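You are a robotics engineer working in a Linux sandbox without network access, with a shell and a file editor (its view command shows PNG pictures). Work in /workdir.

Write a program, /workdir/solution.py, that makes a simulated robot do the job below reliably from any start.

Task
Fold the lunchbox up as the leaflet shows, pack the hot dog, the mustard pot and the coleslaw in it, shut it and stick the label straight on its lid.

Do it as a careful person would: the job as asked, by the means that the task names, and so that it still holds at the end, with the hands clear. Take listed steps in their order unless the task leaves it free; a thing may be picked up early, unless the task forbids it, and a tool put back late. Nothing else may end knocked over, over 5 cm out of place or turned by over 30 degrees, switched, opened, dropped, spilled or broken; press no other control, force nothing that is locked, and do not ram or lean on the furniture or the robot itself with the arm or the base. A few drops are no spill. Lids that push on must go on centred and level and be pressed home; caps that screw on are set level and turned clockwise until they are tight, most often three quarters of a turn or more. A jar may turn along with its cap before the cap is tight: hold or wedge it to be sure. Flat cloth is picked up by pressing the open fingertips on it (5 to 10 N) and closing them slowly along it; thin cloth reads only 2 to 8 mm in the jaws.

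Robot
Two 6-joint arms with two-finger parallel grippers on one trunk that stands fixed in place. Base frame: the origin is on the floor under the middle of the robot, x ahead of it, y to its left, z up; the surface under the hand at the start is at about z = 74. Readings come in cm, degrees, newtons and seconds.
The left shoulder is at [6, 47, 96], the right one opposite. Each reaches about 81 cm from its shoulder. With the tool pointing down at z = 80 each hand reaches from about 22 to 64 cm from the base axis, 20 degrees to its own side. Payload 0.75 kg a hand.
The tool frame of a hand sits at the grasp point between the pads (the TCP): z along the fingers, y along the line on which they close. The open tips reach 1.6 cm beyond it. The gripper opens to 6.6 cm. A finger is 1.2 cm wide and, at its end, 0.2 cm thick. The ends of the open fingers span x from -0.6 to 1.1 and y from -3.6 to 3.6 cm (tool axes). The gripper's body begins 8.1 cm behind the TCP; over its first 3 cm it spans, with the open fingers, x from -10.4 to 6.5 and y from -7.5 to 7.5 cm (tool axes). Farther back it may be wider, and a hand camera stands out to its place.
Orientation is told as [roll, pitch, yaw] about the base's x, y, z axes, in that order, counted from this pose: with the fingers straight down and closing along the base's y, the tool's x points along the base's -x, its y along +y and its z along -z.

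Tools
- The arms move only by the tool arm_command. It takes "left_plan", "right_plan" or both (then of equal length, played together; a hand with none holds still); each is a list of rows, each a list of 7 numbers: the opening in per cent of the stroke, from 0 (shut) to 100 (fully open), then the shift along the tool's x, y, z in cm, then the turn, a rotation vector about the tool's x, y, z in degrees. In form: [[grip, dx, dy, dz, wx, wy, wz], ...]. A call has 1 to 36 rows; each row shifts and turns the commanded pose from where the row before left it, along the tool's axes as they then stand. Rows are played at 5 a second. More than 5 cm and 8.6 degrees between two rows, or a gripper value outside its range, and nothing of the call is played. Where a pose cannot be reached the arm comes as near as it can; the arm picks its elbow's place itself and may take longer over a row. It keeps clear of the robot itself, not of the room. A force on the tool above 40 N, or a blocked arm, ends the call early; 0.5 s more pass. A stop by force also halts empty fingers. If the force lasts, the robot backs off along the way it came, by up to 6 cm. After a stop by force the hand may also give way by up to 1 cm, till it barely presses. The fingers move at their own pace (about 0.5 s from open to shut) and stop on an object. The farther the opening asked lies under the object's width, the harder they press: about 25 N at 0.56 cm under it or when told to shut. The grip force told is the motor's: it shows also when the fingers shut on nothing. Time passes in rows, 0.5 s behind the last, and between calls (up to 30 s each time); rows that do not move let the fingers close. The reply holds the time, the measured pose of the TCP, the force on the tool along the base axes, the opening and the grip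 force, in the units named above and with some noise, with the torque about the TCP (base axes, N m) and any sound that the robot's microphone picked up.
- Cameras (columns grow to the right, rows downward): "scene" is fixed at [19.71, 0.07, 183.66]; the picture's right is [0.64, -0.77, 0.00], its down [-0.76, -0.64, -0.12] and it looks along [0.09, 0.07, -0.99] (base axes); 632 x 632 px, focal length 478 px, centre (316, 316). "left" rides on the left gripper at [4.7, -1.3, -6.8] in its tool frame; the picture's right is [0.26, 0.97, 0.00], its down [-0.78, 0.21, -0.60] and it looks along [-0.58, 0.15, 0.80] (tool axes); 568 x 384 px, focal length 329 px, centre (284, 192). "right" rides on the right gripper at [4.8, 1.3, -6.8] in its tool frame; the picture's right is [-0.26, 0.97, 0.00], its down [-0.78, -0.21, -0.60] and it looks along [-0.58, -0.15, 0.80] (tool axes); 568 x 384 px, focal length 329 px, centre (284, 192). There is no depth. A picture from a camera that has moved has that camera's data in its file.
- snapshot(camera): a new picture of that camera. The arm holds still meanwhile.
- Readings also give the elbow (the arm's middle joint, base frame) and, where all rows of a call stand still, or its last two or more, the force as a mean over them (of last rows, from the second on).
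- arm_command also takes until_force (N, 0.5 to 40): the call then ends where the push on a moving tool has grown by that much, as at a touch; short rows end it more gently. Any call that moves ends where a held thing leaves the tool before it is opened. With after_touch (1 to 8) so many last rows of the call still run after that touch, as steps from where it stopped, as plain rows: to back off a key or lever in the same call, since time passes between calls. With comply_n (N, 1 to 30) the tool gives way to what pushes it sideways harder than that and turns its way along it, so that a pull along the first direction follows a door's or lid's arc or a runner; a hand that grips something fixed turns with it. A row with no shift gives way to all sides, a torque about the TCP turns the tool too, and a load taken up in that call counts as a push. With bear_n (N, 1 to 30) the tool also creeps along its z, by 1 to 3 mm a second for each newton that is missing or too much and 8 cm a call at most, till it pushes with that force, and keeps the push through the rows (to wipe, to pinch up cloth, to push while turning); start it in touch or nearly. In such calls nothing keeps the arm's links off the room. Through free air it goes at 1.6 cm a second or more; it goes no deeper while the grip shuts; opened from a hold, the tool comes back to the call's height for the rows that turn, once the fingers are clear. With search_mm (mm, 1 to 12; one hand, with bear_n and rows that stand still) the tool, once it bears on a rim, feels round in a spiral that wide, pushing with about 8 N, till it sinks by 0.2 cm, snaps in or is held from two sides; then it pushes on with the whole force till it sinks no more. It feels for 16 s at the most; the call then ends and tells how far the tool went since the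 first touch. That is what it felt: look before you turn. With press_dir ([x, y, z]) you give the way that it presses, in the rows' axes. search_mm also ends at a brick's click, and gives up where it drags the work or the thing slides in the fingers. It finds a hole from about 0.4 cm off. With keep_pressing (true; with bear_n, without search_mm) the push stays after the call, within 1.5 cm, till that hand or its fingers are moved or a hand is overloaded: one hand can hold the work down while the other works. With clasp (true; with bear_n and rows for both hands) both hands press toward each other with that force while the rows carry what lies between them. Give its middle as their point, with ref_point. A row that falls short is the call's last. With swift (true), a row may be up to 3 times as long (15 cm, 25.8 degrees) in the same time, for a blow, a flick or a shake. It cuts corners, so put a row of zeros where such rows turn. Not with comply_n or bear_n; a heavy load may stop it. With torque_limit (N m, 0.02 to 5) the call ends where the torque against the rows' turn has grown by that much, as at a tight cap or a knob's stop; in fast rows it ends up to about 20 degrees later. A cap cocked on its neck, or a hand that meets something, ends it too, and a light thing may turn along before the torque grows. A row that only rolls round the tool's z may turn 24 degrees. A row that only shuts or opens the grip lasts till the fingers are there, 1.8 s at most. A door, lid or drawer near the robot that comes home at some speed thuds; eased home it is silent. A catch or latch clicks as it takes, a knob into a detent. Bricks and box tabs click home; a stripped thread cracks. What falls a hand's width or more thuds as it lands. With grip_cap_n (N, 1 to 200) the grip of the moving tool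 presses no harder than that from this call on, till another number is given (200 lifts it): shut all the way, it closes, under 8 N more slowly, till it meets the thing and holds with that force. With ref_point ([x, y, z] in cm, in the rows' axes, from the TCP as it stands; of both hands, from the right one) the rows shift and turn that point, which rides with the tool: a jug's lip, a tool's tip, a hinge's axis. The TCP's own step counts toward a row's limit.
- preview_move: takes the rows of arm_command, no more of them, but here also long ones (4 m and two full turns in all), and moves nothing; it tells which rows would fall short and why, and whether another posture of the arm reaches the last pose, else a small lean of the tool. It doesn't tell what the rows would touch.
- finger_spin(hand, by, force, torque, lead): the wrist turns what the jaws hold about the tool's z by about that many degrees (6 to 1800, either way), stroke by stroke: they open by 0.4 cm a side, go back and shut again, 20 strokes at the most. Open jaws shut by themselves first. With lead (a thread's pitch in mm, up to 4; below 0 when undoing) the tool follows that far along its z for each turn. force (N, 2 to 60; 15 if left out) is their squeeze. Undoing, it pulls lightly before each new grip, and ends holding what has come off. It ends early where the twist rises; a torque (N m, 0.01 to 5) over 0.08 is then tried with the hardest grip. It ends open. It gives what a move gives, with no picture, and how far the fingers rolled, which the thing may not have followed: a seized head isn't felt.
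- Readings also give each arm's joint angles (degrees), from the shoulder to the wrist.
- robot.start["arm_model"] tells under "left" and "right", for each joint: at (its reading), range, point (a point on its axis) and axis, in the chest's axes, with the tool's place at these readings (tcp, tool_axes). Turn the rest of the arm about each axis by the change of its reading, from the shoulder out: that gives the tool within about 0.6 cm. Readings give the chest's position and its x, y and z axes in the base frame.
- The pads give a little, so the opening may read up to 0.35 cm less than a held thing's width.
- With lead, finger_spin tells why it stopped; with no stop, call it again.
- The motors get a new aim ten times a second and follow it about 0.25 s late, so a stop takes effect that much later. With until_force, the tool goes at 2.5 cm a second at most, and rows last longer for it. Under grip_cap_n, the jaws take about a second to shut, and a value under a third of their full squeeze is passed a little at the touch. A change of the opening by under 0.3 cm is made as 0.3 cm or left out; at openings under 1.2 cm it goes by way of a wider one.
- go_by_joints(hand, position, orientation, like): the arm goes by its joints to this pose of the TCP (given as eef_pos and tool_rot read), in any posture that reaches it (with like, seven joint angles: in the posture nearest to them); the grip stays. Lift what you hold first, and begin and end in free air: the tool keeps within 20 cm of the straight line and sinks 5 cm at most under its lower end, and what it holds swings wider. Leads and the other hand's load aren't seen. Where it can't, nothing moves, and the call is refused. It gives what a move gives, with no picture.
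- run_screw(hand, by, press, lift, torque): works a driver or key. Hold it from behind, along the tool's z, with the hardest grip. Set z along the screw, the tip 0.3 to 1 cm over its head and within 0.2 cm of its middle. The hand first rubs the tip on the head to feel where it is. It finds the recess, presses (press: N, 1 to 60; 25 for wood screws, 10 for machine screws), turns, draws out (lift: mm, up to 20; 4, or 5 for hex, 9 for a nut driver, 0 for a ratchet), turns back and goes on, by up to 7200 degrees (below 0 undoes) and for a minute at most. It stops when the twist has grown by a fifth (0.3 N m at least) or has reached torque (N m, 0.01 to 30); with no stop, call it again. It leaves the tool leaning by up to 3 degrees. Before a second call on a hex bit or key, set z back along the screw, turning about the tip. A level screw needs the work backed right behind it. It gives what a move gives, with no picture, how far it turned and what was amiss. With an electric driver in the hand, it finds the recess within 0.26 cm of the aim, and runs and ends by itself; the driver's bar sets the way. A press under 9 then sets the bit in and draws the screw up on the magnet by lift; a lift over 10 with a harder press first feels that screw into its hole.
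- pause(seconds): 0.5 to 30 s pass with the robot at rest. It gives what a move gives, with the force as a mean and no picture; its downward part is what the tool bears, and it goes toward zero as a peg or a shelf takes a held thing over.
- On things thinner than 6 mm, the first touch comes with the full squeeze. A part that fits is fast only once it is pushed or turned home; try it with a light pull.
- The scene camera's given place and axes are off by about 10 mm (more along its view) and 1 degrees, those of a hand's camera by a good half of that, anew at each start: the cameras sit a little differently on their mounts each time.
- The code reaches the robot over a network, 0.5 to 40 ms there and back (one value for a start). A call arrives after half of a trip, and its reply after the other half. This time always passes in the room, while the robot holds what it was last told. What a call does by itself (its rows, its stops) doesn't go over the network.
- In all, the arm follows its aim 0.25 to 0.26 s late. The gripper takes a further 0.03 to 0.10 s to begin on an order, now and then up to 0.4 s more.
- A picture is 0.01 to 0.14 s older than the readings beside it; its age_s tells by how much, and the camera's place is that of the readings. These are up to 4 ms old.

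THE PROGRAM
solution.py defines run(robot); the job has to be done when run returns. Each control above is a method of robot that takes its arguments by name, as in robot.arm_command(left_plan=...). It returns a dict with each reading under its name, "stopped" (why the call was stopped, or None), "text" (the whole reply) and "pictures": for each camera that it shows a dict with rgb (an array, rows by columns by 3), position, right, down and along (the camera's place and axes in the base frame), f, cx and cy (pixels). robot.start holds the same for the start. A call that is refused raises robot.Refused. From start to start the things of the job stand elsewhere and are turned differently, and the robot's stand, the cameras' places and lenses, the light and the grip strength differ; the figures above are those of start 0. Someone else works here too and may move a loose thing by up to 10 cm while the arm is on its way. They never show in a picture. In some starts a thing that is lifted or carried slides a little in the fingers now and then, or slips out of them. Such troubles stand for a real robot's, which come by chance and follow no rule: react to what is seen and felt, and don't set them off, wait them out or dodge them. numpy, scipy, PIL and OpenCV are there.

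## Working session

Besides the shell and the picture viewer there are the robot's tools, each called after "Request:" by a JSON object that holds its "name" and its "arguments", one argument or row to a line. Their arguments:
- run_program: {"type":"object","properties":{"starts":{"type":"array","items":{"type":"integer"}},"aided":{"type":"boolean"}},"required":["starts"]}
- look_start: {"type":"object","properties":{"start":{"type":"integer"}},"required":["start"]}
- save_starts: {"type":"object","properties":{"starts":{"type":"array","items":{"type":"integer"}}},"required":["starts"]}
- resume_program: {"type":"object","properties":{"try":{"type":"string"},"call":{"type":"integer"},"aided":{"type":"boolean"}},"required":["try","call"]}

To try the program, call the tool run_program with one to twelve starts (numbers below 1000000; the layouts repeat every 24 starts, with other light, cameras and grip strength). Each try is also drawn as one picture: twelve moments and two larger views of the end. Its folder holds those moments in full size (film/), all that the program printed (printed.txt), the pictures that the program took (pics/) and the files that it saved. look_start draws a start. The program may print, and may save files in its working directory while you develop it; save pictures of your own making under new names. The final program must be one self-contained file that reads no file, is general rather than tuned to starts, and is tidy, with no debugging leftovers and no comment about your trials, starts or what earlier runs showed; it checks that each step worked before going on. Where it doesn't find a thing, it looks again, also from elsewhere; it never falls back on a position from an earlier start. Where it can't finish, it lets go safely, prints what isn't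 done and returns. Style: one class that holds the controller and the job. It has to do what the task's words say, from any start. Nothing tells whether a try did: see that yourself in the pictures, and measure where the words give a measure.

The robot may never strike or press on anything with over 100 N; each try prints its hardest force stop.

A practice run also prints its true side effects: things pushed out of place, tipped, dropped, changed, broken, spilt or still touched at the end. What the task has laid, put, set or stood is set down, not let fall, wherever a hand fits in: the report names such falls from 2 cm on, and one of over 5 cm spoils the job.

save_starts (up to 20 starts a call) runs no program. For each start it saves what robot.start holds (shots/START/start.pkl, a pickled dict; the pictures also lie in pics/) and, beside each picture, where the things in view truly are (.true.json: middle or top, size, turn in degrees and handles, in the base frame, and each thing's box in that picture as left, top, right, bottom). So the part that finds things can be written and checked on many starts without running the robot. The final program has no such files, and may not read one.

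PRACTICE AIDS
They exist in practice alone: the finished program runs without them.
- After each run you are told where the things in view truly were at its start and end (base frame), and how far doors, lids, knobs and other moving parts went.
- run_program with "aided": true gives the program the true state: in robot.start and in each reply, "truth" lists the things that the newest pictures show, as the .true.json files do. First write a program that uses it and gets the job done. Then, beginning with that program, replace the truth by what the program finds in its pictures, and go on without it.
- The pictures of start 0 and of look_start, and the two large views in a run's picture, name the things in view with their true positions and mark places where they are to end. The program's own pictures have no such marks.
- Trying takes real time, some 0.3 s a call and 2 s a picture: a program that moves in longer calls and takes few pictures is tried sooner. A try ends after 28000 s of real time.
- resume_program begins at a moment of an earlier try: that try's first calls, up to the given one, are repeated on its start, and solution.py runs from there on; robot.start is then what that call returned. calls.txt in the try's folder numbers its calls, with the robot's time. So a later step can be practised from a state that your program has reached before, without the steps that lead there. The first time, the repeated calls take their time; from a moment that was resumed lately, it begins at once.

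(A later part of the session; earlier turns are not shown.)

Request:
{"name": "resume_program", "arguments": {
  "try": "038_start5",
  "call": 151,
  "aided": true
}}

```text
start 5: the program ran to its end; ended at 301 s after 7 calls; force stops 0; side effects: lunch box is still touched; lunch box left inner is still touched; picture: runs/039_start5/film.png
truly, at the start (base frame, cm): lunchbox middle [28.4, 3.4, 74.1], turned -85.0 degrees; hot dog middle [28.0, 33.9, 75.8], turned -180.0 degrees; lunchbox inside top [28.8, 3.4, 74.3], turned -85.0 degrees; mustard pot middle [44.0, 47.1, 75.3], turned 131.0 degrees; coleslaw middle [42.8, 35.3, 75.7], turned 57.0 degrees; label middle [31.0, -33.8, 81.5], turned -111.0 degrees; lunchbox right outer wall middle [29.6, -10.1, 74.1], turned to 0.0 degrees (shut 90.0, open 0.0); lunchbox front wall middle [18.9, 2.6, 74.1], turned to 0.0 degrees (shut 90.0, open 0.0); lunchbox back wall middle [37.9, 4.2, 74.1], turned to -0.0 degrees (shut 90.0, open 0.0); lunchbox right wall top middle [29.9, -13.5, 74.1], turned to 0.0 degrees (shut 90.0, open 0.0); lunchbox right front ear middle [20.1, -10.2, 74.1], turned to -0.0 degrees (shut 90.0, open 0.0); lunchbox right back ear middle [38.9, -8.6, 74.1], turned to 0.0 degrees (shut 90.0, open 0.0); lunchbox left inner wall middle [26.6, 23.7, 74.1], turned to 0.0 degrees (shut 90.0, open 0.0); lunchbox right inner wall middle [30.2, -16.9, 74.1], turned to 0.0 degrees (shut 90.0, open 0.0); lunchbox left back ear middle [36.7, 17.0, 74.1], turned to 0.0 degrees (shut 90.0, open 0.0); lunchbox left wall top middle [26.9, 20.3, 74.1], turned to 0.0 degrees (shut 90.0, open 0.0)
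truly, at the end (base frame, cm): lunchbox middle [42.1, 6.0, 74.1], turned -90.0 degrees; hot dog middle [30.2, 44.8, 75.8], turned -180.0 degrees; lunchbox inside top [42.5, 6.0, 74.3], turned -90.0 degrees; mustard pot middle [44.0, 47.1, 75.3], turned 131.0 degrees; coleslaw middle [52.2, 44.5, 75.7], turned 58.0 degrees; label middle [31.0, -33.8, 81.5], turned -111.0 degrees; lunchbox left inner wall middle [42.1, 13.0, 81.2], turned to 77.9 degrees (shut 90.0, open 0.0); lunchbox left wall top middle [42.2, 16.2, 80.8], turned to 10.7 degrees (shut 90.0, open 0.0); lunchbox right outer wall middle [42.0, -7.5, 74.2], turned to 0.1 degrees (shut 90.0, open 0.0); lunchbox right front ear middle [34.6, -6.8, 77.0], turned to -0.7 degrees (shut 90.0, open 0.0); lunchbox left front ear middle [37.5, 15.9, 77.9], turned to 91.3 degrees (shut 90.0, open 0.0); lunchbox left outer wall middle [42.2, 16.3, 77.3], turned to 90.4 degrees (shut 90.0, open 0.0); lunchbox front wall middle [34.7, 6.0, 77.1], turned to 71.5 degrees (shut 90.0, open 0.0); lunchbox right wall top middle [42.0, -11.0, 74.2], turned to 0.9 degrees (shut 90.0, open 0.0); lunchbox right back ear middle [49.5, -6.9, 76.9], turned to -0.9 degrees (shut 90.0, open 0.0); lunchbox back wall middle [49.6, 5.9, 77.1], turned to 68.7 degrees (shut 90.0, open 0.0)
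truly, parts that move: lunchbox right outer wall turns from 90 (shut) to 0 (open) degrees: 0 at the start, 0 to 0.1 on the way, 0.1 at the end; lunchbox front wall turns from 90 (shut) to 0 (open) degrees: 0 at the start, 0 to 71.5 on the way, 71.5 at the end; lunchbox back wall turns from 90 (shut) to 0 (open) degrees: -0 at the start, -0 to 68.7 on the way, 68.7 at the end; lunchbox right wall top turns from 90 (shut) to 0 (open) degrees: 0 at the start, 0 to 0.9 on the way, 0.9 at the end; lunchbox right front ear turns from 90 (shut) to 0 (open) degrees: -0 at the start, -0.7 to -0 on the way, -0.7 at the end; lunchbox right back ear turns from 90 (shut) to 0 (open) degrees: 0 at the start, -0.9 to 0 on the way, -0.9 at the end; lunchbox left inner wall turns from 90 (shut) to 0 (open) degrees: 0 at the start, -0.2 to 81.8 on the way, 77.9 at the end; lunchbox right inner wall turns from 90 (shut) to 0 (open) degrees: 0 at the start, 0 to 0 on the way, 0 at the end
```

```bash
cd /workdir; cat v/out.txt
```

```text
[152] 295.9 L(-0.9 17.4 3.6) e(1 3 1) F(-12 10 6) g0.2
  SEE[153] pinch: 42.1 6.0 74.1 y0 t0 F=71.5 B=68.7 lFE=85.1 lBE=80.8 lT=7.6 lI=81.8
[154] 298.3 L(-0.8 10.3 10.6) e(2 1 3) F(-11 11 4) g0.2
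  SEE[155] O90: 42.1 6.0 74.1 y0 t0 F=71.5 B=68.7 lFE=89.9 lBE=89.9 lO=90.2 lT=-3.5 lI=6.4
[156] 300.9 L(-0.9 4.0 7.6) e(1 -4 3) F(2 -2 7) g3.7
  SEE[158] T90: 42.1 6.0 74.1 y0 t0 F=71.5 B=68.7 lFE=91.3 lO=90.4 lT=10.7 lI=77.8
calls 158
```

View /workdir/v/see.png

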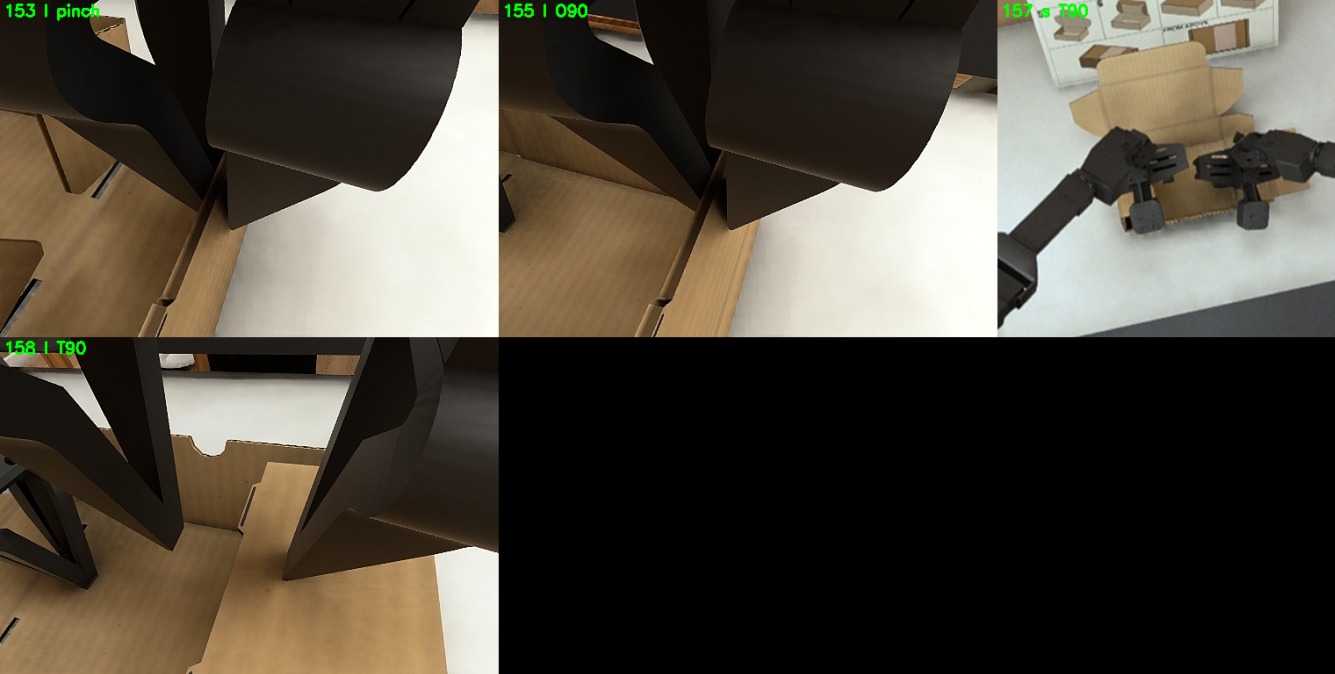

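```bash
cd /workdir && ls && ls dev && cat solution.py && cat dev/core.py && cat dev/job.py
```

```text
dev
pics
runs
shots
solution.py
start0
v
__pycache__
base0.py
cal.pkl
cal.py
calcache.pkl
core.py
dry.py
flat.py
geo.py
job.py
kin.py
lab.py
opt.py
t1.py
t2.py
t3.py
t4.py
t5.py
t6.py
t7.py
t8.py
t9.py
util.py
vis.py
import sys; sys.path.insert(0,'/workdir/dev')
from lab import *
def exp(s):
    h,o='left','right';X=-1
    def roll(O,T,r=4.6,gap=3.8,tilt=7,finger=1,off=.2):
        y=10.32+6.7*cosd(O)+r*cosd(O+T)+off*sind(O+T);z=.15+6.7*sind(O)+r*sind(O+T)-off*cosd(O+T)
        P=s.S(h,X,y,z,tilt,roll=-90);return Pose(P.p,P.R,gap,-SIDE[h]*finger)
    s.go(h,[roll(0,75,4.2),roll(0,85,3.6,2),roll(0,87,3.4,0,3,off=0)],speed=4,hold=2);s.see('pinch',[h])
    s.go(h,[roll(t,90-t,3.4,0,0,off=0) for t in range(10,91,10)],speed=6);s.see('O90',[h])
    s.go(h,[roll(90,5,3.6,1.5,4)]+[roll(90,t,4,3.8) for t in range(20,91,10)],speed=6);s.see('T90',['scene',h])
def run(robot): lab(Dev,robot,exp,('038_start5',151))
import numpy as np
from kin import *
HANDS=('left','right')
SIDE={'left':1,'right':-1}
TABLE=74.0
TIP=np.array([0.4,0,1.6])
STROKE=6.6
def unit(v):
    v=np.asarray(v,float);return v/np.linalg.norm(v)
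class Pose:
    """p: middle between the fingertips' ends."""
    def __init__(s,p,R,gap=0.,finger=0,push=(0,0,0)):
        s.R=R;s.gap=gap;s.p=np.asarray(p,float)-finger*R[:,1]*(gap/2+.1);s.push=np.asarray(push,float)
    def moved(s,d=(0,0,0),gap=None,push=None):
        return Pose(s.p+d,s.R,s.gap if gap is None else gap,0,s.push if push is None else push)
    def toward(s,o,t):
        w=Rot.from_matrix(s.R.T@o.R).as_rotvec()
        return Pose(s.p+(o.p-s.p)*t,s.R@Rot.from_rotvec(w*t).as_matrix(),s.gap+(o.gap-s.gap)*t,0,s.push+(o.push-s.push)*t)
    def tip(s,finger): return s.p+finger*s.R[:,1]*(s.gap/2+.1)
class Unreachable(Exception): pass
class Stopped(Exception): pass
SOFT=np.array([.3,.25,.18,.5,.6,1.0])   # deg per Nm
class Core:
    def __init__(s,robot):
        s.robot=robot;s.last=robot.start
        s.off={h:np.zeros(6) for h in HANDS}
        s.cmd={h:s.joints(h) for h in HANDS}
        s.want={h:s.joints(h) for h in HANDS}
        s.lead={h:np.zeros(6) for h in HANDS}
        s.bias={h:np.zeros(6) for h in HANDS}
        s.goal={h:s.pose(h) for h in HANDS}
    def call(s,name,**kw):
        r=getattr(s.robot,name)(**kw)
        if 'left_eef_pos' in r: s.last=r
        return r
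    def joints(s,h):
        q=qa(h,s.last[h+'_joint angles']);p,R=fk(h,q)
        return q+np.r_[np.degrees(np.linalg.lstsq(jac(h,q)[:3,:3],s.last[h+'_eef_pos']-p,rcond=.05)[0]),0,0,0]
    def pose(s,h):
        p,R=fk(h,s.joints(h)+s.off[h]);return Pose(p+R@TIP,R,s.last[h+'_finger_gap'])
    def solve(s,h,P):
        a=ik(h,P.p-P.R@TIP,P.R)
        if a is None or a[2]<25: raise Unreachable(f'{h} far {P.p}')
        a=a-s.off[h]
        if np.any(a<LIM[:,0]+3) or np.any(a>LIM[:,1]-3) or a[4]<10: raise Unreachable(f'{h} limit {P.p} {a}')
        return a
    def drive(s,h,P):
        a=s.solve(h,P);g=grav(h,a)
        band=np.array([.17,.55+.08*abs(g[1]),.45+.035*abs(g[2]),.2,.3,.2]);sag=np.array([0,.22+.14*g[1],.12*g[2],.15*g[3],.3*g[4]-.1,0])
        s.lead[h]=np.clip(s.lead[h]+(a-s.want[h])*12,-1,1);s.want[h]=a
        return a+s.lead[h]*band-sag+s.bias[h]+SOFT*(jac(h,a)[:3].T@P.push)/100
    def sync(s,h,P):
        a=s.drive(h,P);p,R=fk(h,a)
        q=a*[-1,1,1,-1,1,-1] if h=='left' else a
        s.cmd[h]=a;s.goal[h]=P.moved(gap=s.goal[h].gap)
        s.call('go_by_joints',hand=h,position=p.tolist(),orientation=torpy(R).tolist(),like=np.insert(q,2,0).tolist())
    def play(s,tracks,**kw):
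        n=max(map(len,tracks.values()))
        for k in range(0,n,36):
            plans={}
            for h,tr in tracks.items():
                rows=[]
                for i in range(k,min(n,k+36)):
                    P=tr[min(i,len(tr)-1)];a=s.drive(h,P);p0,R0_=fk(h,s.cmd[h]);p1,R1=fk(h,a)
                    over=max(np.linalg.norm(p1-p0)/4.8,np.degrees(Rot.from_matrix(R0_.T@R1).magnitude())/8.3)
                    if over>1: a=s.cmd[h]+(a-s.cmd[h])/over;p1,R1=fk(h,a)
                    rows.append([float(np.clip(P.gap/STROKE*100,0,100)),*(R0_.T@(p1-p0)).tolist(),*Rot.from_matrix(R0_.T@R1).as_rotvec(degrees=True).tolist()])
                    s.cmd[h]=a;s.goal[h]=P
                plans[h+'_plan']=rows
            r=s.call('arm_command',**plans,**kw)
            if r['stopped'] or 'out of reach' in r['text']:
                s.rebase(*tracks);raise Stopped(r['stopped'] or 'reach')
    def rebase(s,*hands):
        for h in hands:
            s.cmd[h]=s.joints(h);s.want[h]=s.joints(h);s.lead[h]=np.zeros(6);s.goal[h]=s.pose(h).moved(gap=s.goal[h].gap)
    def move(s,speed=12.,hold=0,left=None,right=None,**kw):
        ways={h:(w if isinstance(w,list) else [w]) for h,w in(('left',left),('right',right)) if w is not None}
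        tracks={h:[] for h in ways};at={h:s.goal[h] for h in ways}
        for k in range(max(map(len,ways.values()))):
            to={h:w[min(k,len(w)-1)] for h,w in ways.items()}
            n=max(int(np.ceil(max(np.linalg.norm(to[h].p-at[h].p)/(speed*.2),np.degrees(Rot.from_matrix(at[h].R.T@to[h].R).magnitude())/4.8,np.linalg.norm(to[h].push-at[h].push)/5,1e-6))) for h in ways)
            for h in ways: tracks[h]+=[at[h].toward(to[h],(i+1)/n) for i in range(n)]
            at=to
        for h in ways: tracks[h]+=[at[h]]*hold
        s.play(tracks,**kw)
    def go(s,h,way,**kw): s.move(**{h:way},**kw)
    def swing(s,left=None,right=None):
        tracks={}
        for h,P in(('left',left),('right',right)):
            if P is None: continue
            a0=s.solve(h,s.goal[h])+s.off[h];a1=s.solve(h,P)+s.off[h]
            F=[fk(h,a0+(a1-a0)*t) for t in np.linspace(0,1,11)]
            n=int(np.ceil(10*max(max(np.linalg.norm(p1-p0)/3,np.degrees(Rot.from_matrix(Ra.T@Rb).magnitude())/5) for (p0,Ra),(p1,Rb) in zip(F,F[1:]))))+1
            tracks[h]=[Pose(p+R@TIP,R,P.gap) for p,R in(fk(h,a0+(a1-a0)*t) for t in np.linspace(0,1,n+1)[1:])]
        s.play(tracks)
    def trim(s,*hands):
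        for h in hands: s.bias[h]=np.clip(s.bias[h]+(s.want[h]-s.joints(h))*.8,-1,1)
    def W(s,x,y,z=0.):
        return Rz(s.box[2])@[x,y,z]+[s.box[0],s.box[1],TABLE]
    def A(s,az,tilt,roll=0): return aim(az+s.box[2],tilt,roll)
from cal import *
FOOD={'hot dog':(16.6,5.4,3.6),'mustard pot':(4.4,4.4,2.7),'coleslaw':(5.6,5.6,3.4)}
OTHER={'left':'right','right':'left'}
def _skin(h):
    pts=[];side=[]
    for k,V in hand_parts(h,0).items():
        Q=[V[a]+(V[b]-V[a])*t for a,b in edges(V) for t in np.linspace(0,1,2+int(np.linalg.norm(V[b]-V[a])/1.3))]
        Q=np.unique(np.round(Q,2),axis=0);pts.append(Q-TIP);side+=[int(k[1:]) if k[0]=='f' else 0]*len(Q)
    return np.vstack(pts),np.array(side)
SKIN={h:_skin(h) for h in HANDS}
def skin(h,P):
    Q,k=SKIN[h];return (Q+np.outer(k,[0,P.gap/2,0]))@P.R.T+P.p
class Block:
    def __init__(s,c,yaw,size,round_=0.): s.c=np.asarray(c,float);s.yaw=yaw;s.size=np.asarray(size,float);s.round=round_
    def distance(s,Q):
        d=abs((Q-s.c)@Rz(s.yaw))-s.size/2;e=d[:,:2]+s.round
        d=np.c_[np.linalg.norm(np.maximum(e,0),axis=1)+np.minimum(e.max(1),0)-s.round,d[:,2]]
        return (np.linalg.norm(np.maximum(d,0),axis=1)+np.minimum(d.max(1),0)).min()
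    def rim(s):
        t=np.linspace(-1,1,9);o=np.ones(9);Q=np.r_[np.c_[t,o],np.c_[t,-o],np.c_[o,t],np.c_[-o,t]]
        if s.round: Q/=np.linalg.norm(Q,axis=1)[:,None]
        return np.c_[Q*s.size[:2]/2,np.zeros(36)]@Rz(s.yaw).T+s.c
PLATE=Block([-1,0,82.3],0,[39,132,2.4])
def food_block(n,x,y,yaw,foot=0.): return Block([x,y,TABLE+foot+FOOD[n][2]/2],yaw,FOOD[n],0 if n=='hot dog' else FOOD[n][0]/2)
def sind(a): return np.sin(np.radians(a))
def cosd(a): return np.cos(np.radians(a))
class Job(Cal):
    def room(s,h,P,blocks):
        try: s.solve(h,P)
        except Unreachable: return -9
        Q=skin(h,P);return min(b.distance(Q) for b in blocks)
    def S(s,h,x,y,z,tilt=0,gap=0,turn=0,roll=90,low=False,lean=0):
        """pose in the box frame mirrored to the hand's side: y counts outward; the tool points inward"""
        k=SIDE[h];R=Rz(s.box[2])@Ry(lean)@aim(-k*(90+turn),tilt,-k*roll)
        return Pose(s.W(x,k*y,z),R,gap,k if low else 0)
    def grips(s,n,b):
        for yaw in (b.yaw+np.array([0,180]) if n=='hot dog' else np.arange(0,360,15)):
            for tilt in (0,12,24):
                az=np.degrees(np.arctan2(b.c[1]-47,b.c[0]-6));R=aim(yaw,tilt*np.sign(cosd(yaw-az)))
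                P=Pose(b.c+[0,0,1.0-b.size[2]/2],R,STROKE)
                yield Pose(P.p+R[:,2]*[1,1,0],R,STROKE),tilt
    def carry_plan(s,n,spots):
        b=s.food[n];others=[PLATE]+[o for m,o in s.food.items() if m!=n];best=(-9,None)
        grips=[(P,t,min(s.room('left',P,others),s.room('left',P.moved([0,0,6]),others))) for P,t in s.grips(n,b)]
        for to in spots:
            A=Rz(to.yaw-b.yaw)
            for P,tilt,r in grips:
                if r<.3: continue
                Q=Pose(to.c+A@(P.p-b.c),A@P.R,STROKE);r=min(r,1.5,s.room('left',Q,others),s.room('left',Q.moved([0,0,6]),others))
                if r>.3:
                    sc=r-.02*tilt-.003*max(abs(s.solve('left',P)[5]),abs(s.solve('left',Q)[5]))-.02*np.linalg.norm(to.c-b.c)
                    if sc>best[0]: best=(sc,(P,Q,to))
        return best[1]
    def spots(s,n,ymin):
        b=s.food[n];o=[]
        for x in range(24,62,2):
            for y in np.arange(ymin+4,50,2.):
                to=food_block(n,x,y,180*round(b.yaw/180) if n=='hot dog' else b.yaw);Q=to.rim()
                if Q[:,0].min()>21 and all(f.distance(Q)>3 for m,f in s.food.items() if m!=n): o.append(to)
        return sorted(o,key=lambda t:np.linalg.norm(t.c-b.c))[:8]
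    def clear_food(s,ymin=41):
        for n in sorted(FOOD,key=lambda n:(n!='hot dog',-s.food[n].c[1])):
            if s.food[n].rim()[:,1].min()>ymin: continue
            P,Q,to=s.carry_plan(n,s.spots(n,ymin));up=[0,0,5]
            s.swing(left=P.moved([0,0,8]));s.move(left=P,speed=6)
            s.move(left=P.moved(gap=0),hold=6,grip_cap_n=5)
            s.move(left=[P.moved(up,0),Q.moved(up,0),Q.moved([0,0,1],0),Q.moved([0,0,-.1],0)],speed=8)
            s.move(left=Q,hold=2);s.move(left=Q.moved([0,0,8]),grip_cap_n=200);s.food[n]=to
    def drag(s,to,y=12,x=0,tilt=10):
        b0=s.box.copy();to=np.array(to,float);at=lambda z:{h:s.S(h,x,y,z,tilt,turn=-25+SIDE[h]*s.box[2],roll=60) for h in HANDS}
        s.swing(**at(10));s.move(**at(1.5));s.move(**at(0),speed=4)
        n=int(max(np.linalg.norm((to-b0)[:2]),abs(to-b0)[2]/5))+1;ways={h:[] for h in HANDS}
        for t in np.linspace(0,1,n+1)[1:]:
            s.box=b0+(to-b0)*t
            for h,P in at(0).items(): ways[h].append(P)
        s.move(**ways,speed=5,hold=1);s.move(**at(4))
    def pin(s,h,x,y,tilt=22,turn=-15,N=12,roll=90,gap=0):
        return s.S(h,x,y,.25,tilt,gap,turn,roll).moved(push=(0,0,-N))
    def slip(s,h): return s.pose(h).p-s.goal[h].p
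    def pry(s,h,hinge,az,length,angles,R=None,leave=True):
        """hinge: point in the box frame; az: direction from the edge to the hinge"""
        R=s.A(az,7,-SIDE[h]*90) if R is None else R;u=Rz(s.box[2]+az)[:,0];low=-np.sign(R[:,1]@u)
        at=lambda r,z,gap=3.8:Pose(s.W(*hinge,z)-u*r,R,gap,low);start=angles[0];r0=length*cosd(start)
        s.go(h,[at(r0+.8,2,STROKE),at(r0+.8,-.2,STROKE)],speed=6);z0=s.pose(h).tip(low)[2]-TABLE
        s.go(h,s.goal[h].moved(gap=3.8));bite=.6;e=[]
        rise=lambda a:z0+.15+length*(sind(a)-sind(start))
        for a0,a1 in zip([start]+angles,angles):
            s.go(h,[at(length*cosd(a)-bite,rise(a)) for a in np.linspace(a0,a1,3)[1:]],speed=3.5);e.append(-s.slip(h)@u)
            if e[-1]<.1 and 0<a1<45: break
            bite+=np.interp(a1,[20,60],[1.0,0])-e[-1]
        print('PRY z0 %.2f bite %.2f'%(z0,bite),np.array(e))
        if leave: s.go(h,[at(length*cosd(a1)+.8,rise(a1),STROKE),at(length+1,rise(a1),STROKE)],speed=6)
        return at
    def wing(s,t,b,d=1.3,gap=0,low=0,base=0):
        R,p=frames(s.box,{'B':t,'lW':b,'base':base})['lW'];return Pose(R@[20+.21*d,9.2+d,-.25*low]+p,R@aim(-102,90,90),gap,-low)
    def ear(s,h,w,b,t=78):
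        sg=1 if w=='B' else -1;R,p=frames([0,0,0],{w:t,'l'+w+'E':b})['l'+w+'E'];q=R@[sg*9.6,14.4,-.5]+p
        return s.S(h,q[0],q[1],q[2]-TABLE,52,turn=-10)
    def ears(s,h):
        for w in'BF':
            P=s.ear(h,w,-20,68);out=P.moved(s.W(0,4*SIDE[h])-s.W(0,0))
            if w=='B': s.swing(**{h:out.moved(s.W(-8,3*SIDE[h],6)-s.W(0,0))})
            s.go(h,[out,P]);s.go(h,[s.ear(h,w,b,np.interp(b,[30,140],[86,72])) for b in range(0,151,15)],speed=6,hold=10);s.see(w+'E',['scene'])
            s.go(h,[s.ear(h,w,b) for b in(120,90,60)]+[s.S(h,0,18.5,4,52,turn=-10)],speed=10)
def up(P,z,gap=None): return P.moved([0,0,z],gap,(0,0,0))
```

```bash
cd /workdir && cat dev/lab.py dev/geo.py dev/opt.py dev/dry.py dev/util.py
```

```text
import sys,os,traceback
from util import *
from core import *
AB={'front wall':'F','back wall':'B','lid':'Lid','tuck flap':'T'}
for n,k in(('left','l'),('right','r')):
    AB.update({f'{n} front ear':k+'FE',f'{n} back ear':k+'BE',f'{n} outer wall':k+'O',f'{n} wall top':k+'T',f'{n} inner wall':k+'I',f'{n} lid wing':k+'W'})
class Lab:
    """dev mixin: logs, state for resume"""
    def setup(s,resume=None):
        s.n=0;s.T={};s.shots=[];s.states={};s.motion=pickle.dumps({})
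        if resume:
            st=pickle.load(open(f'/workdir/runs/{resume[0]}/states.pkl','rb'))
            s.__dict__.update(pickle.loads(st[resume[1]]));s.n=resume[1]
            s.states={k:v for k,v in st.items() if k<resume[1]}
        else: s.T={t['name']:t for t in s.robot.start.get('truth',[])}
    def keep(s):
        s.states[s.n]=pickle.dumps({k:({a:b for a,b in v.items() if a!='pictures'} if k=='last' else v) for k,v in {**s.__dict__,**pickle.loads(s.motion)}.items() if k not in('robot','shots','states')})
    def call(s,name,**kw):
        s.keep()
        r=super().call(name,**kw);s.n+=1;s.motion=pickle.dumps({k:getattr(s,k) for k in('cmd','lead','want','goal')})
        if name in('arm_command',):
            o=f'[{s.n}] {r["clock"]}'
            for h in HANDS:
                if h+'_plan' in kw:
                    P=s.pose(h);A=Rz(getattr(s,'box',[0,0,0])[2]);fm=lambda v,k:' '.join(f'{x:.{k}f}' for x in v);o+=f' {h[0].upper()}({fm((P.p-s.W(0,0))@A,1)}) e({fm((P.p-s.goal[h].p)@A*10,0)}) F({fm(r[h+"_force"],0)}) g{P.gap:.1f}'
            print(o)
            for l in r['text'].split('\n'):
                if l and not l.startswith(('left_','right_','clock','chest')) and 'allow a turn' not in l and 'stops so far' not in l: print('   !!',l)
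        return r
    def see(s,tag='',cams=('scene','left','right')):
        seen={}
        for c in cams:
            r=s.call('snapshot',camera=c);im=r['pictures'][c]['rgb']
            if c=='scene':
                u=proj(r['pictures'][c],s.W(3,0,3));w=int(r['pictures'][c]['f']*30/np.linalg.norm(r['pictures'][c]['position']-s.W(3,0,3)))
                im=cv2.resize(cv2.getRectSubPix(im,(2*w,2*w),tuple(map(float,u))),(384,384),interpolation=cv2.INTER_CUBIC)
            else: im=im[::-1,::-1]
            im=np.ascontiguousarray(im);cv2.putText(im,f'{s.n} {c[0]} {tag}',(4,18),0,.6,(0,255,0),2);s.shots.append(im)
            seen.update({t['name']:t for t in r.get('truth',[])})
        for w in('back','front'):
            if f'lunchbox {w} wall' not in seen:
                for n in HANDS:
                    e=seen.get(f'lunchbox {n} {w} ear')
                    if e and abs(e['now'])<5: print(f'  ({w}~{np.degrees(np.arcsin(min(1,(e["centre"][2]-74.15)/3.02))):.0f})',end='');break
        s.T.update(seen);b=seen.get('lunchbox')
        print(f'  SEE[{s.n}] {tag}:','%.1f %.1f %.1f y%d t%d'%(*b['centre'],b['yaw']+90,b['tilt']) if b else '',' '.join(f"{v}={seen['lunchbox '+k]['now']:.3g}" for k,v in AB.items() if 'lunchbox '+k in seen and abs(seen['lunchbox '+k]['now'])>1.5))
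        return seen
    def finish(s):
        s.keep();pickle.dump(s.states,open('states.pkl','wb'))
        save('see',np.zeros((8,8,3)))
        if s.shots:
            rows=[[]]
            for im in s.shots:
                if sum(i.shape[1] for i in rows[-1])+im.shape[1]>1920: rows.append([])
                rows[-1].append(im)
            M=grid([np.hstack(r) for r in rows],1);Image.fromarray(M).save('see.png')
            sc=min(1,(.9e6/M.shape[0]/M.shape[1])**.5);save('see',cv2.resize(M,None,fx=sc,fy=sc,interpolation=cv2.INTER_AREA))
def lab(cls,robot,fn,resume=None):
    sys.stdout=open('out.txt','w',buffering=1)
    s=cls(robot);s.setup(resume)
    try: fn(s)
    except Exception as e: print('File "',[f'{os.path.basename(f.filename)}:{f.lineno}' for f in traceback.extract_tb(e.__traceback__)][1:],repr(e)[:300])
    s.finish();print('calls',s.n);sys.stdout.close();sys.stdout=sys.__stdout__
    os.system('cp out.txt /workdir/v/out.txt')
class Dev(Lab,Core): pass
from job import *
class Dev(Lab,Job):
    ang={}
    def play(s,tracks,**kw):
        if getattr(s,'dry',0) or 1:
            n=max(map(len,tracks.values()));worst={};Rm=room(s.T);Rm.update({n:cub(*[(-a/2,a/2) for a in b.size])@Rz(b.yaw).T+b.c for n,b in getattr(s,'food',{}).items()})
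            for i in list(range(0,n,3))+[n-1]:
                H={h:hand_world(h,tracks[h][min(i,len(tracks[h])-1)] if h in tracks else s.goal[h]) for h in HANDS}
                for h in tracks:
                    for d,a,b in nearest(H[h],Rm,1):
                        if not(a[0]=='f' and b in FOOD and np.linalg.norm(Rm[b].mean(0)[:2]-s.goal[h].p[:2])<1.5): worst[h,a,b]=min(d,worst.get((h,a,b),9))
                    for a,V in H[h].items():
                        if a[0]!='f' and V[:,2].min()<TABLE+1: worst[h,a,'table']=min(round(V[:,2].min()-TABLE,1),worst.get((h,a,'table'),9))
                for d,a,b in nearest(H['left'],H['right'],1.5): worst['L-R',a,b]=min(d,worst.get(('L-R',a,b),9))
            if worst: print(f'  CLEAR[{s.n+1}]',' '.join(f"{'/'.join(k)}={v}" for k,v in worst.items()))
        super().play(tracks,**kw)
    def draw(s,ang=None,views=((0,25),(-90,20),(0,89))):
        G=[(box_world(s.box,ang or s.ang),(215,170,110)),(hand_world('left',s.goal['left']),(110,130,200)),(hand_world('right',s.goal['right']),(110,190,130)),(room(s.T),(170,150,170))]
        s.shots+=[render(G,az,el,s.W(3,0,6),52,384) for az,el in views]
    def zoom(s,tag,h):
        seen=s.see(tag,[h]);im=s.shots.pop();u=int(284-SIDE[h]*(12+s.goal[h].gap*16.5))
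        im=cv2.resize(im[150:310,u-80:u+80],(384,384),interpolation=cv2.INTER_CUBIC);cv2.putText(im,f'{s.n} {tag}',(4,18),0,.6,(0,255,0),2);s.shots.append(im);return seen
    def begin(s):
        """calibration (cached per start) and true places"""
        key=str(np.round(s.robot.start['pictures']['scene']['position'],1));f='/workdir/dev/calcache.pkl';C=pickle.load(open(f,'rb')) if os.path.exists(f) else {}
        tb=boxpose(s.T)
        if key in C or getattr(s,'dry',0):
            s.box=tb.copy();s.__dict__.update(C.get(key,{}));s.sync('left',s.park('left'));s.sync('right',s.park('right'))
        else:
            s.calibrate();C[key]={k:getattr(s,k) for k in('off','mount','box','scene')};pickle.dump(C,open(f,'wb'))
        s.see('start',['scene']);s.shots.pop();s.shift=s.box-boxpose(s.T);s.truefood()
    def truefood(s):
        s.food={n:food_block(n,*(s.T[n]['centre'][:2]+s.shift[:2]),s.T[n]['yaw'],s.T[n]['centre'][2]-TABLE-FOOD[n][2]/2) for n in FOOD}
    def truebox(s,tag='',cams=['scene']):
        T=s.see(tag,cams)
        if getattr(s,'dry',0): return
        M={'lunchbox':0,'lunchbox back wall':6.4,'lunchbox front wall':-6.4,'lunchbox left outer wall':10.32j,'lunchbox right outer wall':-10.32j}
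        a=np.array([M[n] for n in M if n in T]);b=np.array([complex(*T[n].get('pivot',T[n]['centre'])[:2]) for n in M if n in T])
        r=np.sum((b-b.mean())*np.conj(a-a.mean()));r/=abs(r);c=b.mean()-r*a.mean();new=np.array([c.real,c.imag,np.degrees(np.angle(r))])+s.shift
        print('  box',new,'moved',new-s.box);s.box=new
from core import *
from scipy.spatial import ConvexHull
import itertools
def cub(x,y,z): return np.array(list(itertools.product(x,y,z)),float)
def hand_parts(h,gap):
    """convex parts in tool frame (TCP origin)"""
    o={}
    f=np.vstack([cub((-.1,.9),(0,.2),(1.6,)),cub((-1.9,2.4),(.3,2.7),(-4.3,)),cub((-2.8,2.6),(0,4.0),(-7.3,)),cub((-2.8,2.0),(0,4.2),(-8.5,))])
    for k in(1,-1): o['f%+d'%k]=(f+[0,gap/2,0])*[1,k,1]
    o['rail']=cub((-3.2,2.6),(-7.5,7.5),(-8.3,-11.5))
    o['motor']=cub((-3.2,3.2),(-4,4),(-11.5,-15.5))
    o['wrist']=cub((-2.5,2.5),(-2.5,2.5),(-15.5,-22))
    o['d405']=cub((-2.1,2.1),(-2.1,2.1),(-1.5,1.3))@Ry(25).T+[-8.0,0,-11.0]
    o['neck']=cub((-6.5,-3),(-1.3,1.3),(-11.5,-13.5))
    o['cam']=cub((4.2,6.5),(-1.1-1.4*SIDE[h],1.1-1.4*SIDE[h]),(-6.5,-9.5))
    return o
def hand_world(h,P):
    t=P.p-P.R@TIP
    return {k:v@P.R.T+t for k,v in hand_parts(h,max(P.gap,0)).items()}
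def edges(V):
    H=ConvexHull(V);E={}
    for s,e in zip(H.simplices,H.equations):
        for a,b in itertools.combinations(sorted(s),2): E.setdefault((a,b),[]).append(e[:3])
    return [k for k,v in E.items() if v[0]@v[1]<.999]

from scipy.optimize import nnls
def hull_dist(A,B):
    D=(A[:,None]-B[None]).reshape(-1,3)
    w,_=nnls(np.vstack([D.T,np.full(len(D),100.)]),[0,0,0,100.],maxiter=2000);return np.linalg.norm(w@D)
def mir(P): return [(x,-y) for x,y in P][::-1]
def sym(P): return P+mir(P)
PANELS={'base':(None,None,None,sym([(6.4,10.32),(-6.4,10.32)])),
 'F':('base',(-6.4,0),(0,1),sym([(-6.4,10),(-12.7,10)])),
 'B':('base',(6.4,0),(0,-1),sym([(12.7,10),(6.4,10)])),
 'Lid':('B',(12.7,0),(0,-1),sym([(25.2,9.2),(12.7,9.2)])),
 'T':('Lid',(25.2,0),(0,-1),sym([(30.9,6.5),(30.25,8.05),(28.7,8.7),(25.2,8.7)]))}
for k,sg in(('l',1),('r',-1)):
    m=(lambda P:P) if sg>0 else mir
    PANELS[k+'FE']=('F',(0,10*sg),(sg,0),m([(-6.7,10),(-6.9,15.9),(-11,15.9),(-12.3,13.4),(-12.5,10)]))
    PANELS[k+'BE']=('B',(0,10*sg),(sg,0),m([(12.5,10),(12.3,13.4),(11,15.9),(6.9,15.9),(6.7,10)]))
    PANELS[k+'O']=('base',(0,10.32*sg),(sg,0),m([(6.5,10.32),(6.5,16.62),(-6.5,16.62),(-6.5,10.32)]))
    PANELS[k+'T']=(k+'O',(0,16.62*sg),(sg,0),m([(6.2,16.62),(6.2,17.32),(-6.2,17.32),(-6.2,16.62)]))
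    PANELS[k+'I']=(k+'T',(0,17.32*sg),(sg,0),m([(6.15,17.32),(5.85,23.4),(-5.85,23.4),(-6.15,17.32)]))
    PANELS[k+'W']=('Lid',(0,9.2*sg),(sg,0),m([(24.5,9.2),(22.7,14.55),(18.6,14.55),(16.27,13.35),(13.96,11.34),(13,9.2)]))
def frames(box,ang):
    A=Rz(box[2]);Q=Ry(-ang.get('base',0));pv=np.array([-6.4,0,0])
    F={'base':(A@Q,np.array([box[0],box[1],TABLE+.15])+A@(pv-Q@pv))}
    for n,(par,pv,ax,_) in PANELS.items():
        if par:
            R,t=F[par];Q=Rot.from_rotvec(np.r_[ax,0]*ang.get(n,0.),degrees=True).as_matrix();pv=np.r_[pv,0]
            F[n]=(R@Q,t+R@(pv-Q@pv))
    return F
def box_world(box,ang):
    return {n:np.array([[x,y,z] for z in(-.13,.13) for x,y in PANELS[n][3]])@R.T+t for n,(R,t) in frames(box,ang).items()}
def room(T):
    o={'plate':cub((-20,18),(-66,66),(81,83.5)),'leaflet':np.vstack([cub((63,75),(-16,28),(74,)),cub((74,75),(-16,28),(100,))])}
    for n in('hot dog','mustard pot','coleslaw','label'):
        if n in T:
            t=T[n];o[n]=cub(*[(-a/2-.01,a/2+.01) for a in t['size']])@Rz(t['yaw']).T+t['centre']
    t=T['label'];o['feeder']=cub((-6,6),(-3.3,8.5),(-7.5,0))@Rz(t['yaw']).T+t['centre']
    return o
def nearest(A,B,lim=3):
    o=[]
    for a,U in A.items():
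        for b,V in B.items():
            if np.all(U.min(0)-V.max(0)<lim) and np.all(V.min(0)-U.max(0)<lim):
                d=hull_dist(U,V)
                if d<lim:o.append((round(float(d),1),a,b))
    return sorted(o)
def render(groups,az,el,c,size=44,n=440):
    import cv2
    V=Rz(az)@Ry(el);f=V[:,0];r=-V[:,1];d=-V[:,2];im=np.full((n,n,3),235,np.uint8);Z=np.full((n,n),1e9);yy,xx=np.mgrid[:n,:n]
    for G,col in groups:
        for name,P in G.items():
            Q=(P-c)@np.c_[r,d,f];Q[:,:2]=Q[:,:2]*n/size+n/2;H=ConvexHull(P)
            for sx,e in zip(H.simplices,H.equations):
                if e[:3]@f>-1e-3: continue
                m=cv2.fillConvexPoly(np.zeros((n,n),np.uint8),np.round(Q[sx,:2]).astype(np.int32),1)>0
                k=np.linalg.lstsq(np.c_[Q[sx,:2],np.ones(3)],Q[sx,2],rcond=None)[0];z=np.clip(k[0]*xx+k[1]*yy+k[2],Q[sx,2].min(),Q[sx,2].max());m&=z<Z
                Z[m]=z[m];im[m]=np.array(col)*(.65+.35*e[:3]@unit([-.5,.3,.8]))
    im[(abs(np.gradient(np.minimum(Z,99))[0])>.6)|(abs(np.gradient(np.minimum(Z,99))[1])>.6)]=40
    return im
from lab import *
class Off(Job):
    def __init__(s,box): s.box=np.array(box,float);s.off={h:np.zeros(6) for h in HANDS}
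_EQ={n:ConvexHull(np.array(p[3])).equations for n,p in PANELS.items()}
def panel_gap(s,h,P,ang,skip=(),body=0):
    """distance from hand skin (beyond `body` cm behind the tips) to each panel"""
    Q=skin(h,P)[SKIN[h][0][:,2]<=-body];o={}
    for n,(R,t) in frames(s.box,ang).items():
        if n in skip: continue
        q=(Q-t)@R;d=np.maximum((q[:,:2]@_EQ[n][:,:2].T+_EQ[n][:,2]).max(1),0);o[n]=np.hypot(d,q[:,2]).min()-.15
    B=skin(h,P)[SKIN[h][0][:,2]<=-5];o['table']=B[:,2].min()-TABLE;o['plate']=PLATE.distance(B)
    return o
def search(s,h,cases,tilts,turns,rolls,body=5,top=6,skip=()):
    out=[]
    for o in itertools.product(tilts,turns,rolls):
        w=(9,'')
        for (x,y,z,gap),ang in cases:
            P=s.S(h,x,y,z,o[0],gap,o[1],o[2])
            try: s.solve(h,P)
            except Unreachable: w=(-1,'reach');break
            w=min(w,min((round(float(v),1),k) for k,v in panel_gap(s,h,P,ang,skip,body).items()))
            if w[0]<.3: break
        out.append((w,o))
    for w,o in sorted(out,reverse=True)[:top]: print(w,o,end='; ')
    print()
"""kinematic dry run of solution.py: python3 dry.py START"""
import sys,os,importlib.util
sys.path.insert(0,'/workdir/dev')
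from lab import *
import lab as L
class Fake:
    class Refused(Exception): pass
    def __init__(s,n):
        s.start=start(n);s.start['truth']=list(truth(n).values());s.job=None;s.t=0
    def rep(s):
        j=s.job;r=dict(s.start);r['text']='';r['clock']=round(s.t,1)
        for h in HANDS:
            a=j.want[h];p,R=fk(h,a);q=a*[-1,1,1,-1,1,-1] if h=='left' else a
            r[h+'_eef_pos']=p;r[h+'_tool_rot']=torpy(R);r[h+'_joint angles']=np.insert(q,2,0);r[h+'_finger_gap']=j.goal[h].gap
        return r
    def arm_command(s,**kw):
        for h in HANDS:
            for row in kw.get(h+'_plan',[]):
                assert np.linalg.norm(row[1:4])<=5 and np.linalg.norm(row[4:])<=8.6,(h,row)
        s.t+=.5+.2*len(kw.get('left_plan') or kw['right_plan']);return s.rep()
    def go_by_joints(s,**kw): return s.rep()
    def pause(s,**kw): return s.rep()
    def snapshot(s,camera): return {'pictures':{camera:s.start['pictures'][camera]},'truth':s.start['truth'],'text':'','stopped':None}
old=Lab.setup
def setup(s,resume=None): s.robot.job=s;old(s,resume);s.dry=True
Lab.setup=setup

os.makedirs('/tmp/dry',exist_ok=True);os.chdir('/tmp/dry')
sp=importlib.util.spec_from_file_location('sol','/workdir/solution.py');m=importlib.util.module_from_spec(sp);sp.loader.exec_module(m)
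f=Fake(int(sys.argv[1]));m.run(f)
o=open('out.txt').read();print('\n'.join(l for l in o.split('\n') if 'CLEAR' in l));print(o[o.index('File "'):] if 'File "' in o else f'dry ok, {f.t:.0f} s, '+o.split('\n')[-2])
import json,pickle,glob,cv2
import numpy as np
from PIL import Image
np.set_printoptions(precision=2,suppress=True,linewidth=200)
def loadpic(path):
    path=path[:-4] if path.endswith('.png') else path
    d=json.load(open(path+'.json')); d={k:(np.array(v) if isinstance(v,list) else v) for k,v in d.items()}
    d['rgb']=np.array(Image.open(path+'.png').convert('RGB')); return d
def truth(s):
    T={}
    for f in glob.glob(f'/workdir/shots/{s}/pics/*.true.json'):
        for t in json.load(open(f))['things']: T[t['name']]=t
    return T
def start(s): return pickle.load(open(f'/workdir/shots/{s}/start.pkl','rb'))
def proj(p,X):
    d=np.asarray(X,float)-p['position']; z=d@p['along']
    return np.stack([p['cx']+p['f']*(d@p['right'])/z,p['cy']+p['f']*(d@p['down'])/z],-1)
def save(name,img): Image.fromarray(np.clip(img,0,255).astype(np.uint8)).save('/workdir/v/'+name+'.png')
def grid(imgs,cols):
    h=max(i.shape[0] for i in imgs);w=max(i.shape[1] for i in imgs)
    M=np.zeros((h*((len(imgs)+cols-1)//cols),w*cols,3),np.uint8)
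    for k,i in enumerate(imgs): M[(k//cols)*h:(k//cols)*h+i.shape[0],(k%cols)*w:(k%cols)*w+i.shape[1]]=i
    return M
def boxpose(T):
    """x,y,yaw(deg) of the blank from truth"""
    M={'lunchbox':(0,0),'lunchbox back wall':(9.55,0),'lunchbox front wall':(-9.55,0),'lunchbox lid':(18.96,0)}
    for n,s in(('left',1),('right',-1)):
        M[f'lunchbox {n} outer wall']=(0,13.5*s);M[f'lunchbox {n} wall top']=(0,16.98*s);M[f'lunchbox {n} inner wall']=(0,20.42*s)
        M[f'lunchbox {n} back ear']=(9.42,12.86*s);M[f'lunchbox {n} front ear']=(-9.42,12.86*s);M[f'lunchbox {n} lid wing']=(19.07,11.56*s)
    a=np.array([complex(*M[n]) for n in M if n in T]);b=np.array([complex(*T[n]['centre'][:2]) for n in M if n in T])
    r=np.sum((b-b.mean())*np.conj(a-a.mean()));r/=abs(r);c=b.mean()-r*a.mean()
    return np.array([c.real,c.imag,np.degrees(np.angle(r))])
def rectify(p,pose,xr=(34,-16),yr=(27,-27),res=.05,z=74.25,gridstep=0):
    xs=np.arange(xr[0],xr[1],-res);ys=np.arange(yr[0],yr[1],-res)
    X,Y=np.meshgrid(xs,ys,indexing='ij');c,s=np.cos(np.radians(pose[2])),np.sin(np.radians(pose[2]))
    uv=proj(p,np.stack([pose[0]+c*X-s*Y,pose[1]+s*X+c*Y,X*0+z],-1)).astype(np.float32)-.5
    im=cv2.remap(p['rgb'],uv[...,0],uv[...,1],cv2.INTER_CUBIC)
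    if gridstep:
        for x in range(-100,100,gridstep):
            for y in range(-100,100,gridstep): cv2.circle(im,(round((yr[0]-y)/res),round((xr[0]-x)/res)),2 if x%10==0 and y%10==0 else 1,(0,0,255),-1)
    return im
```

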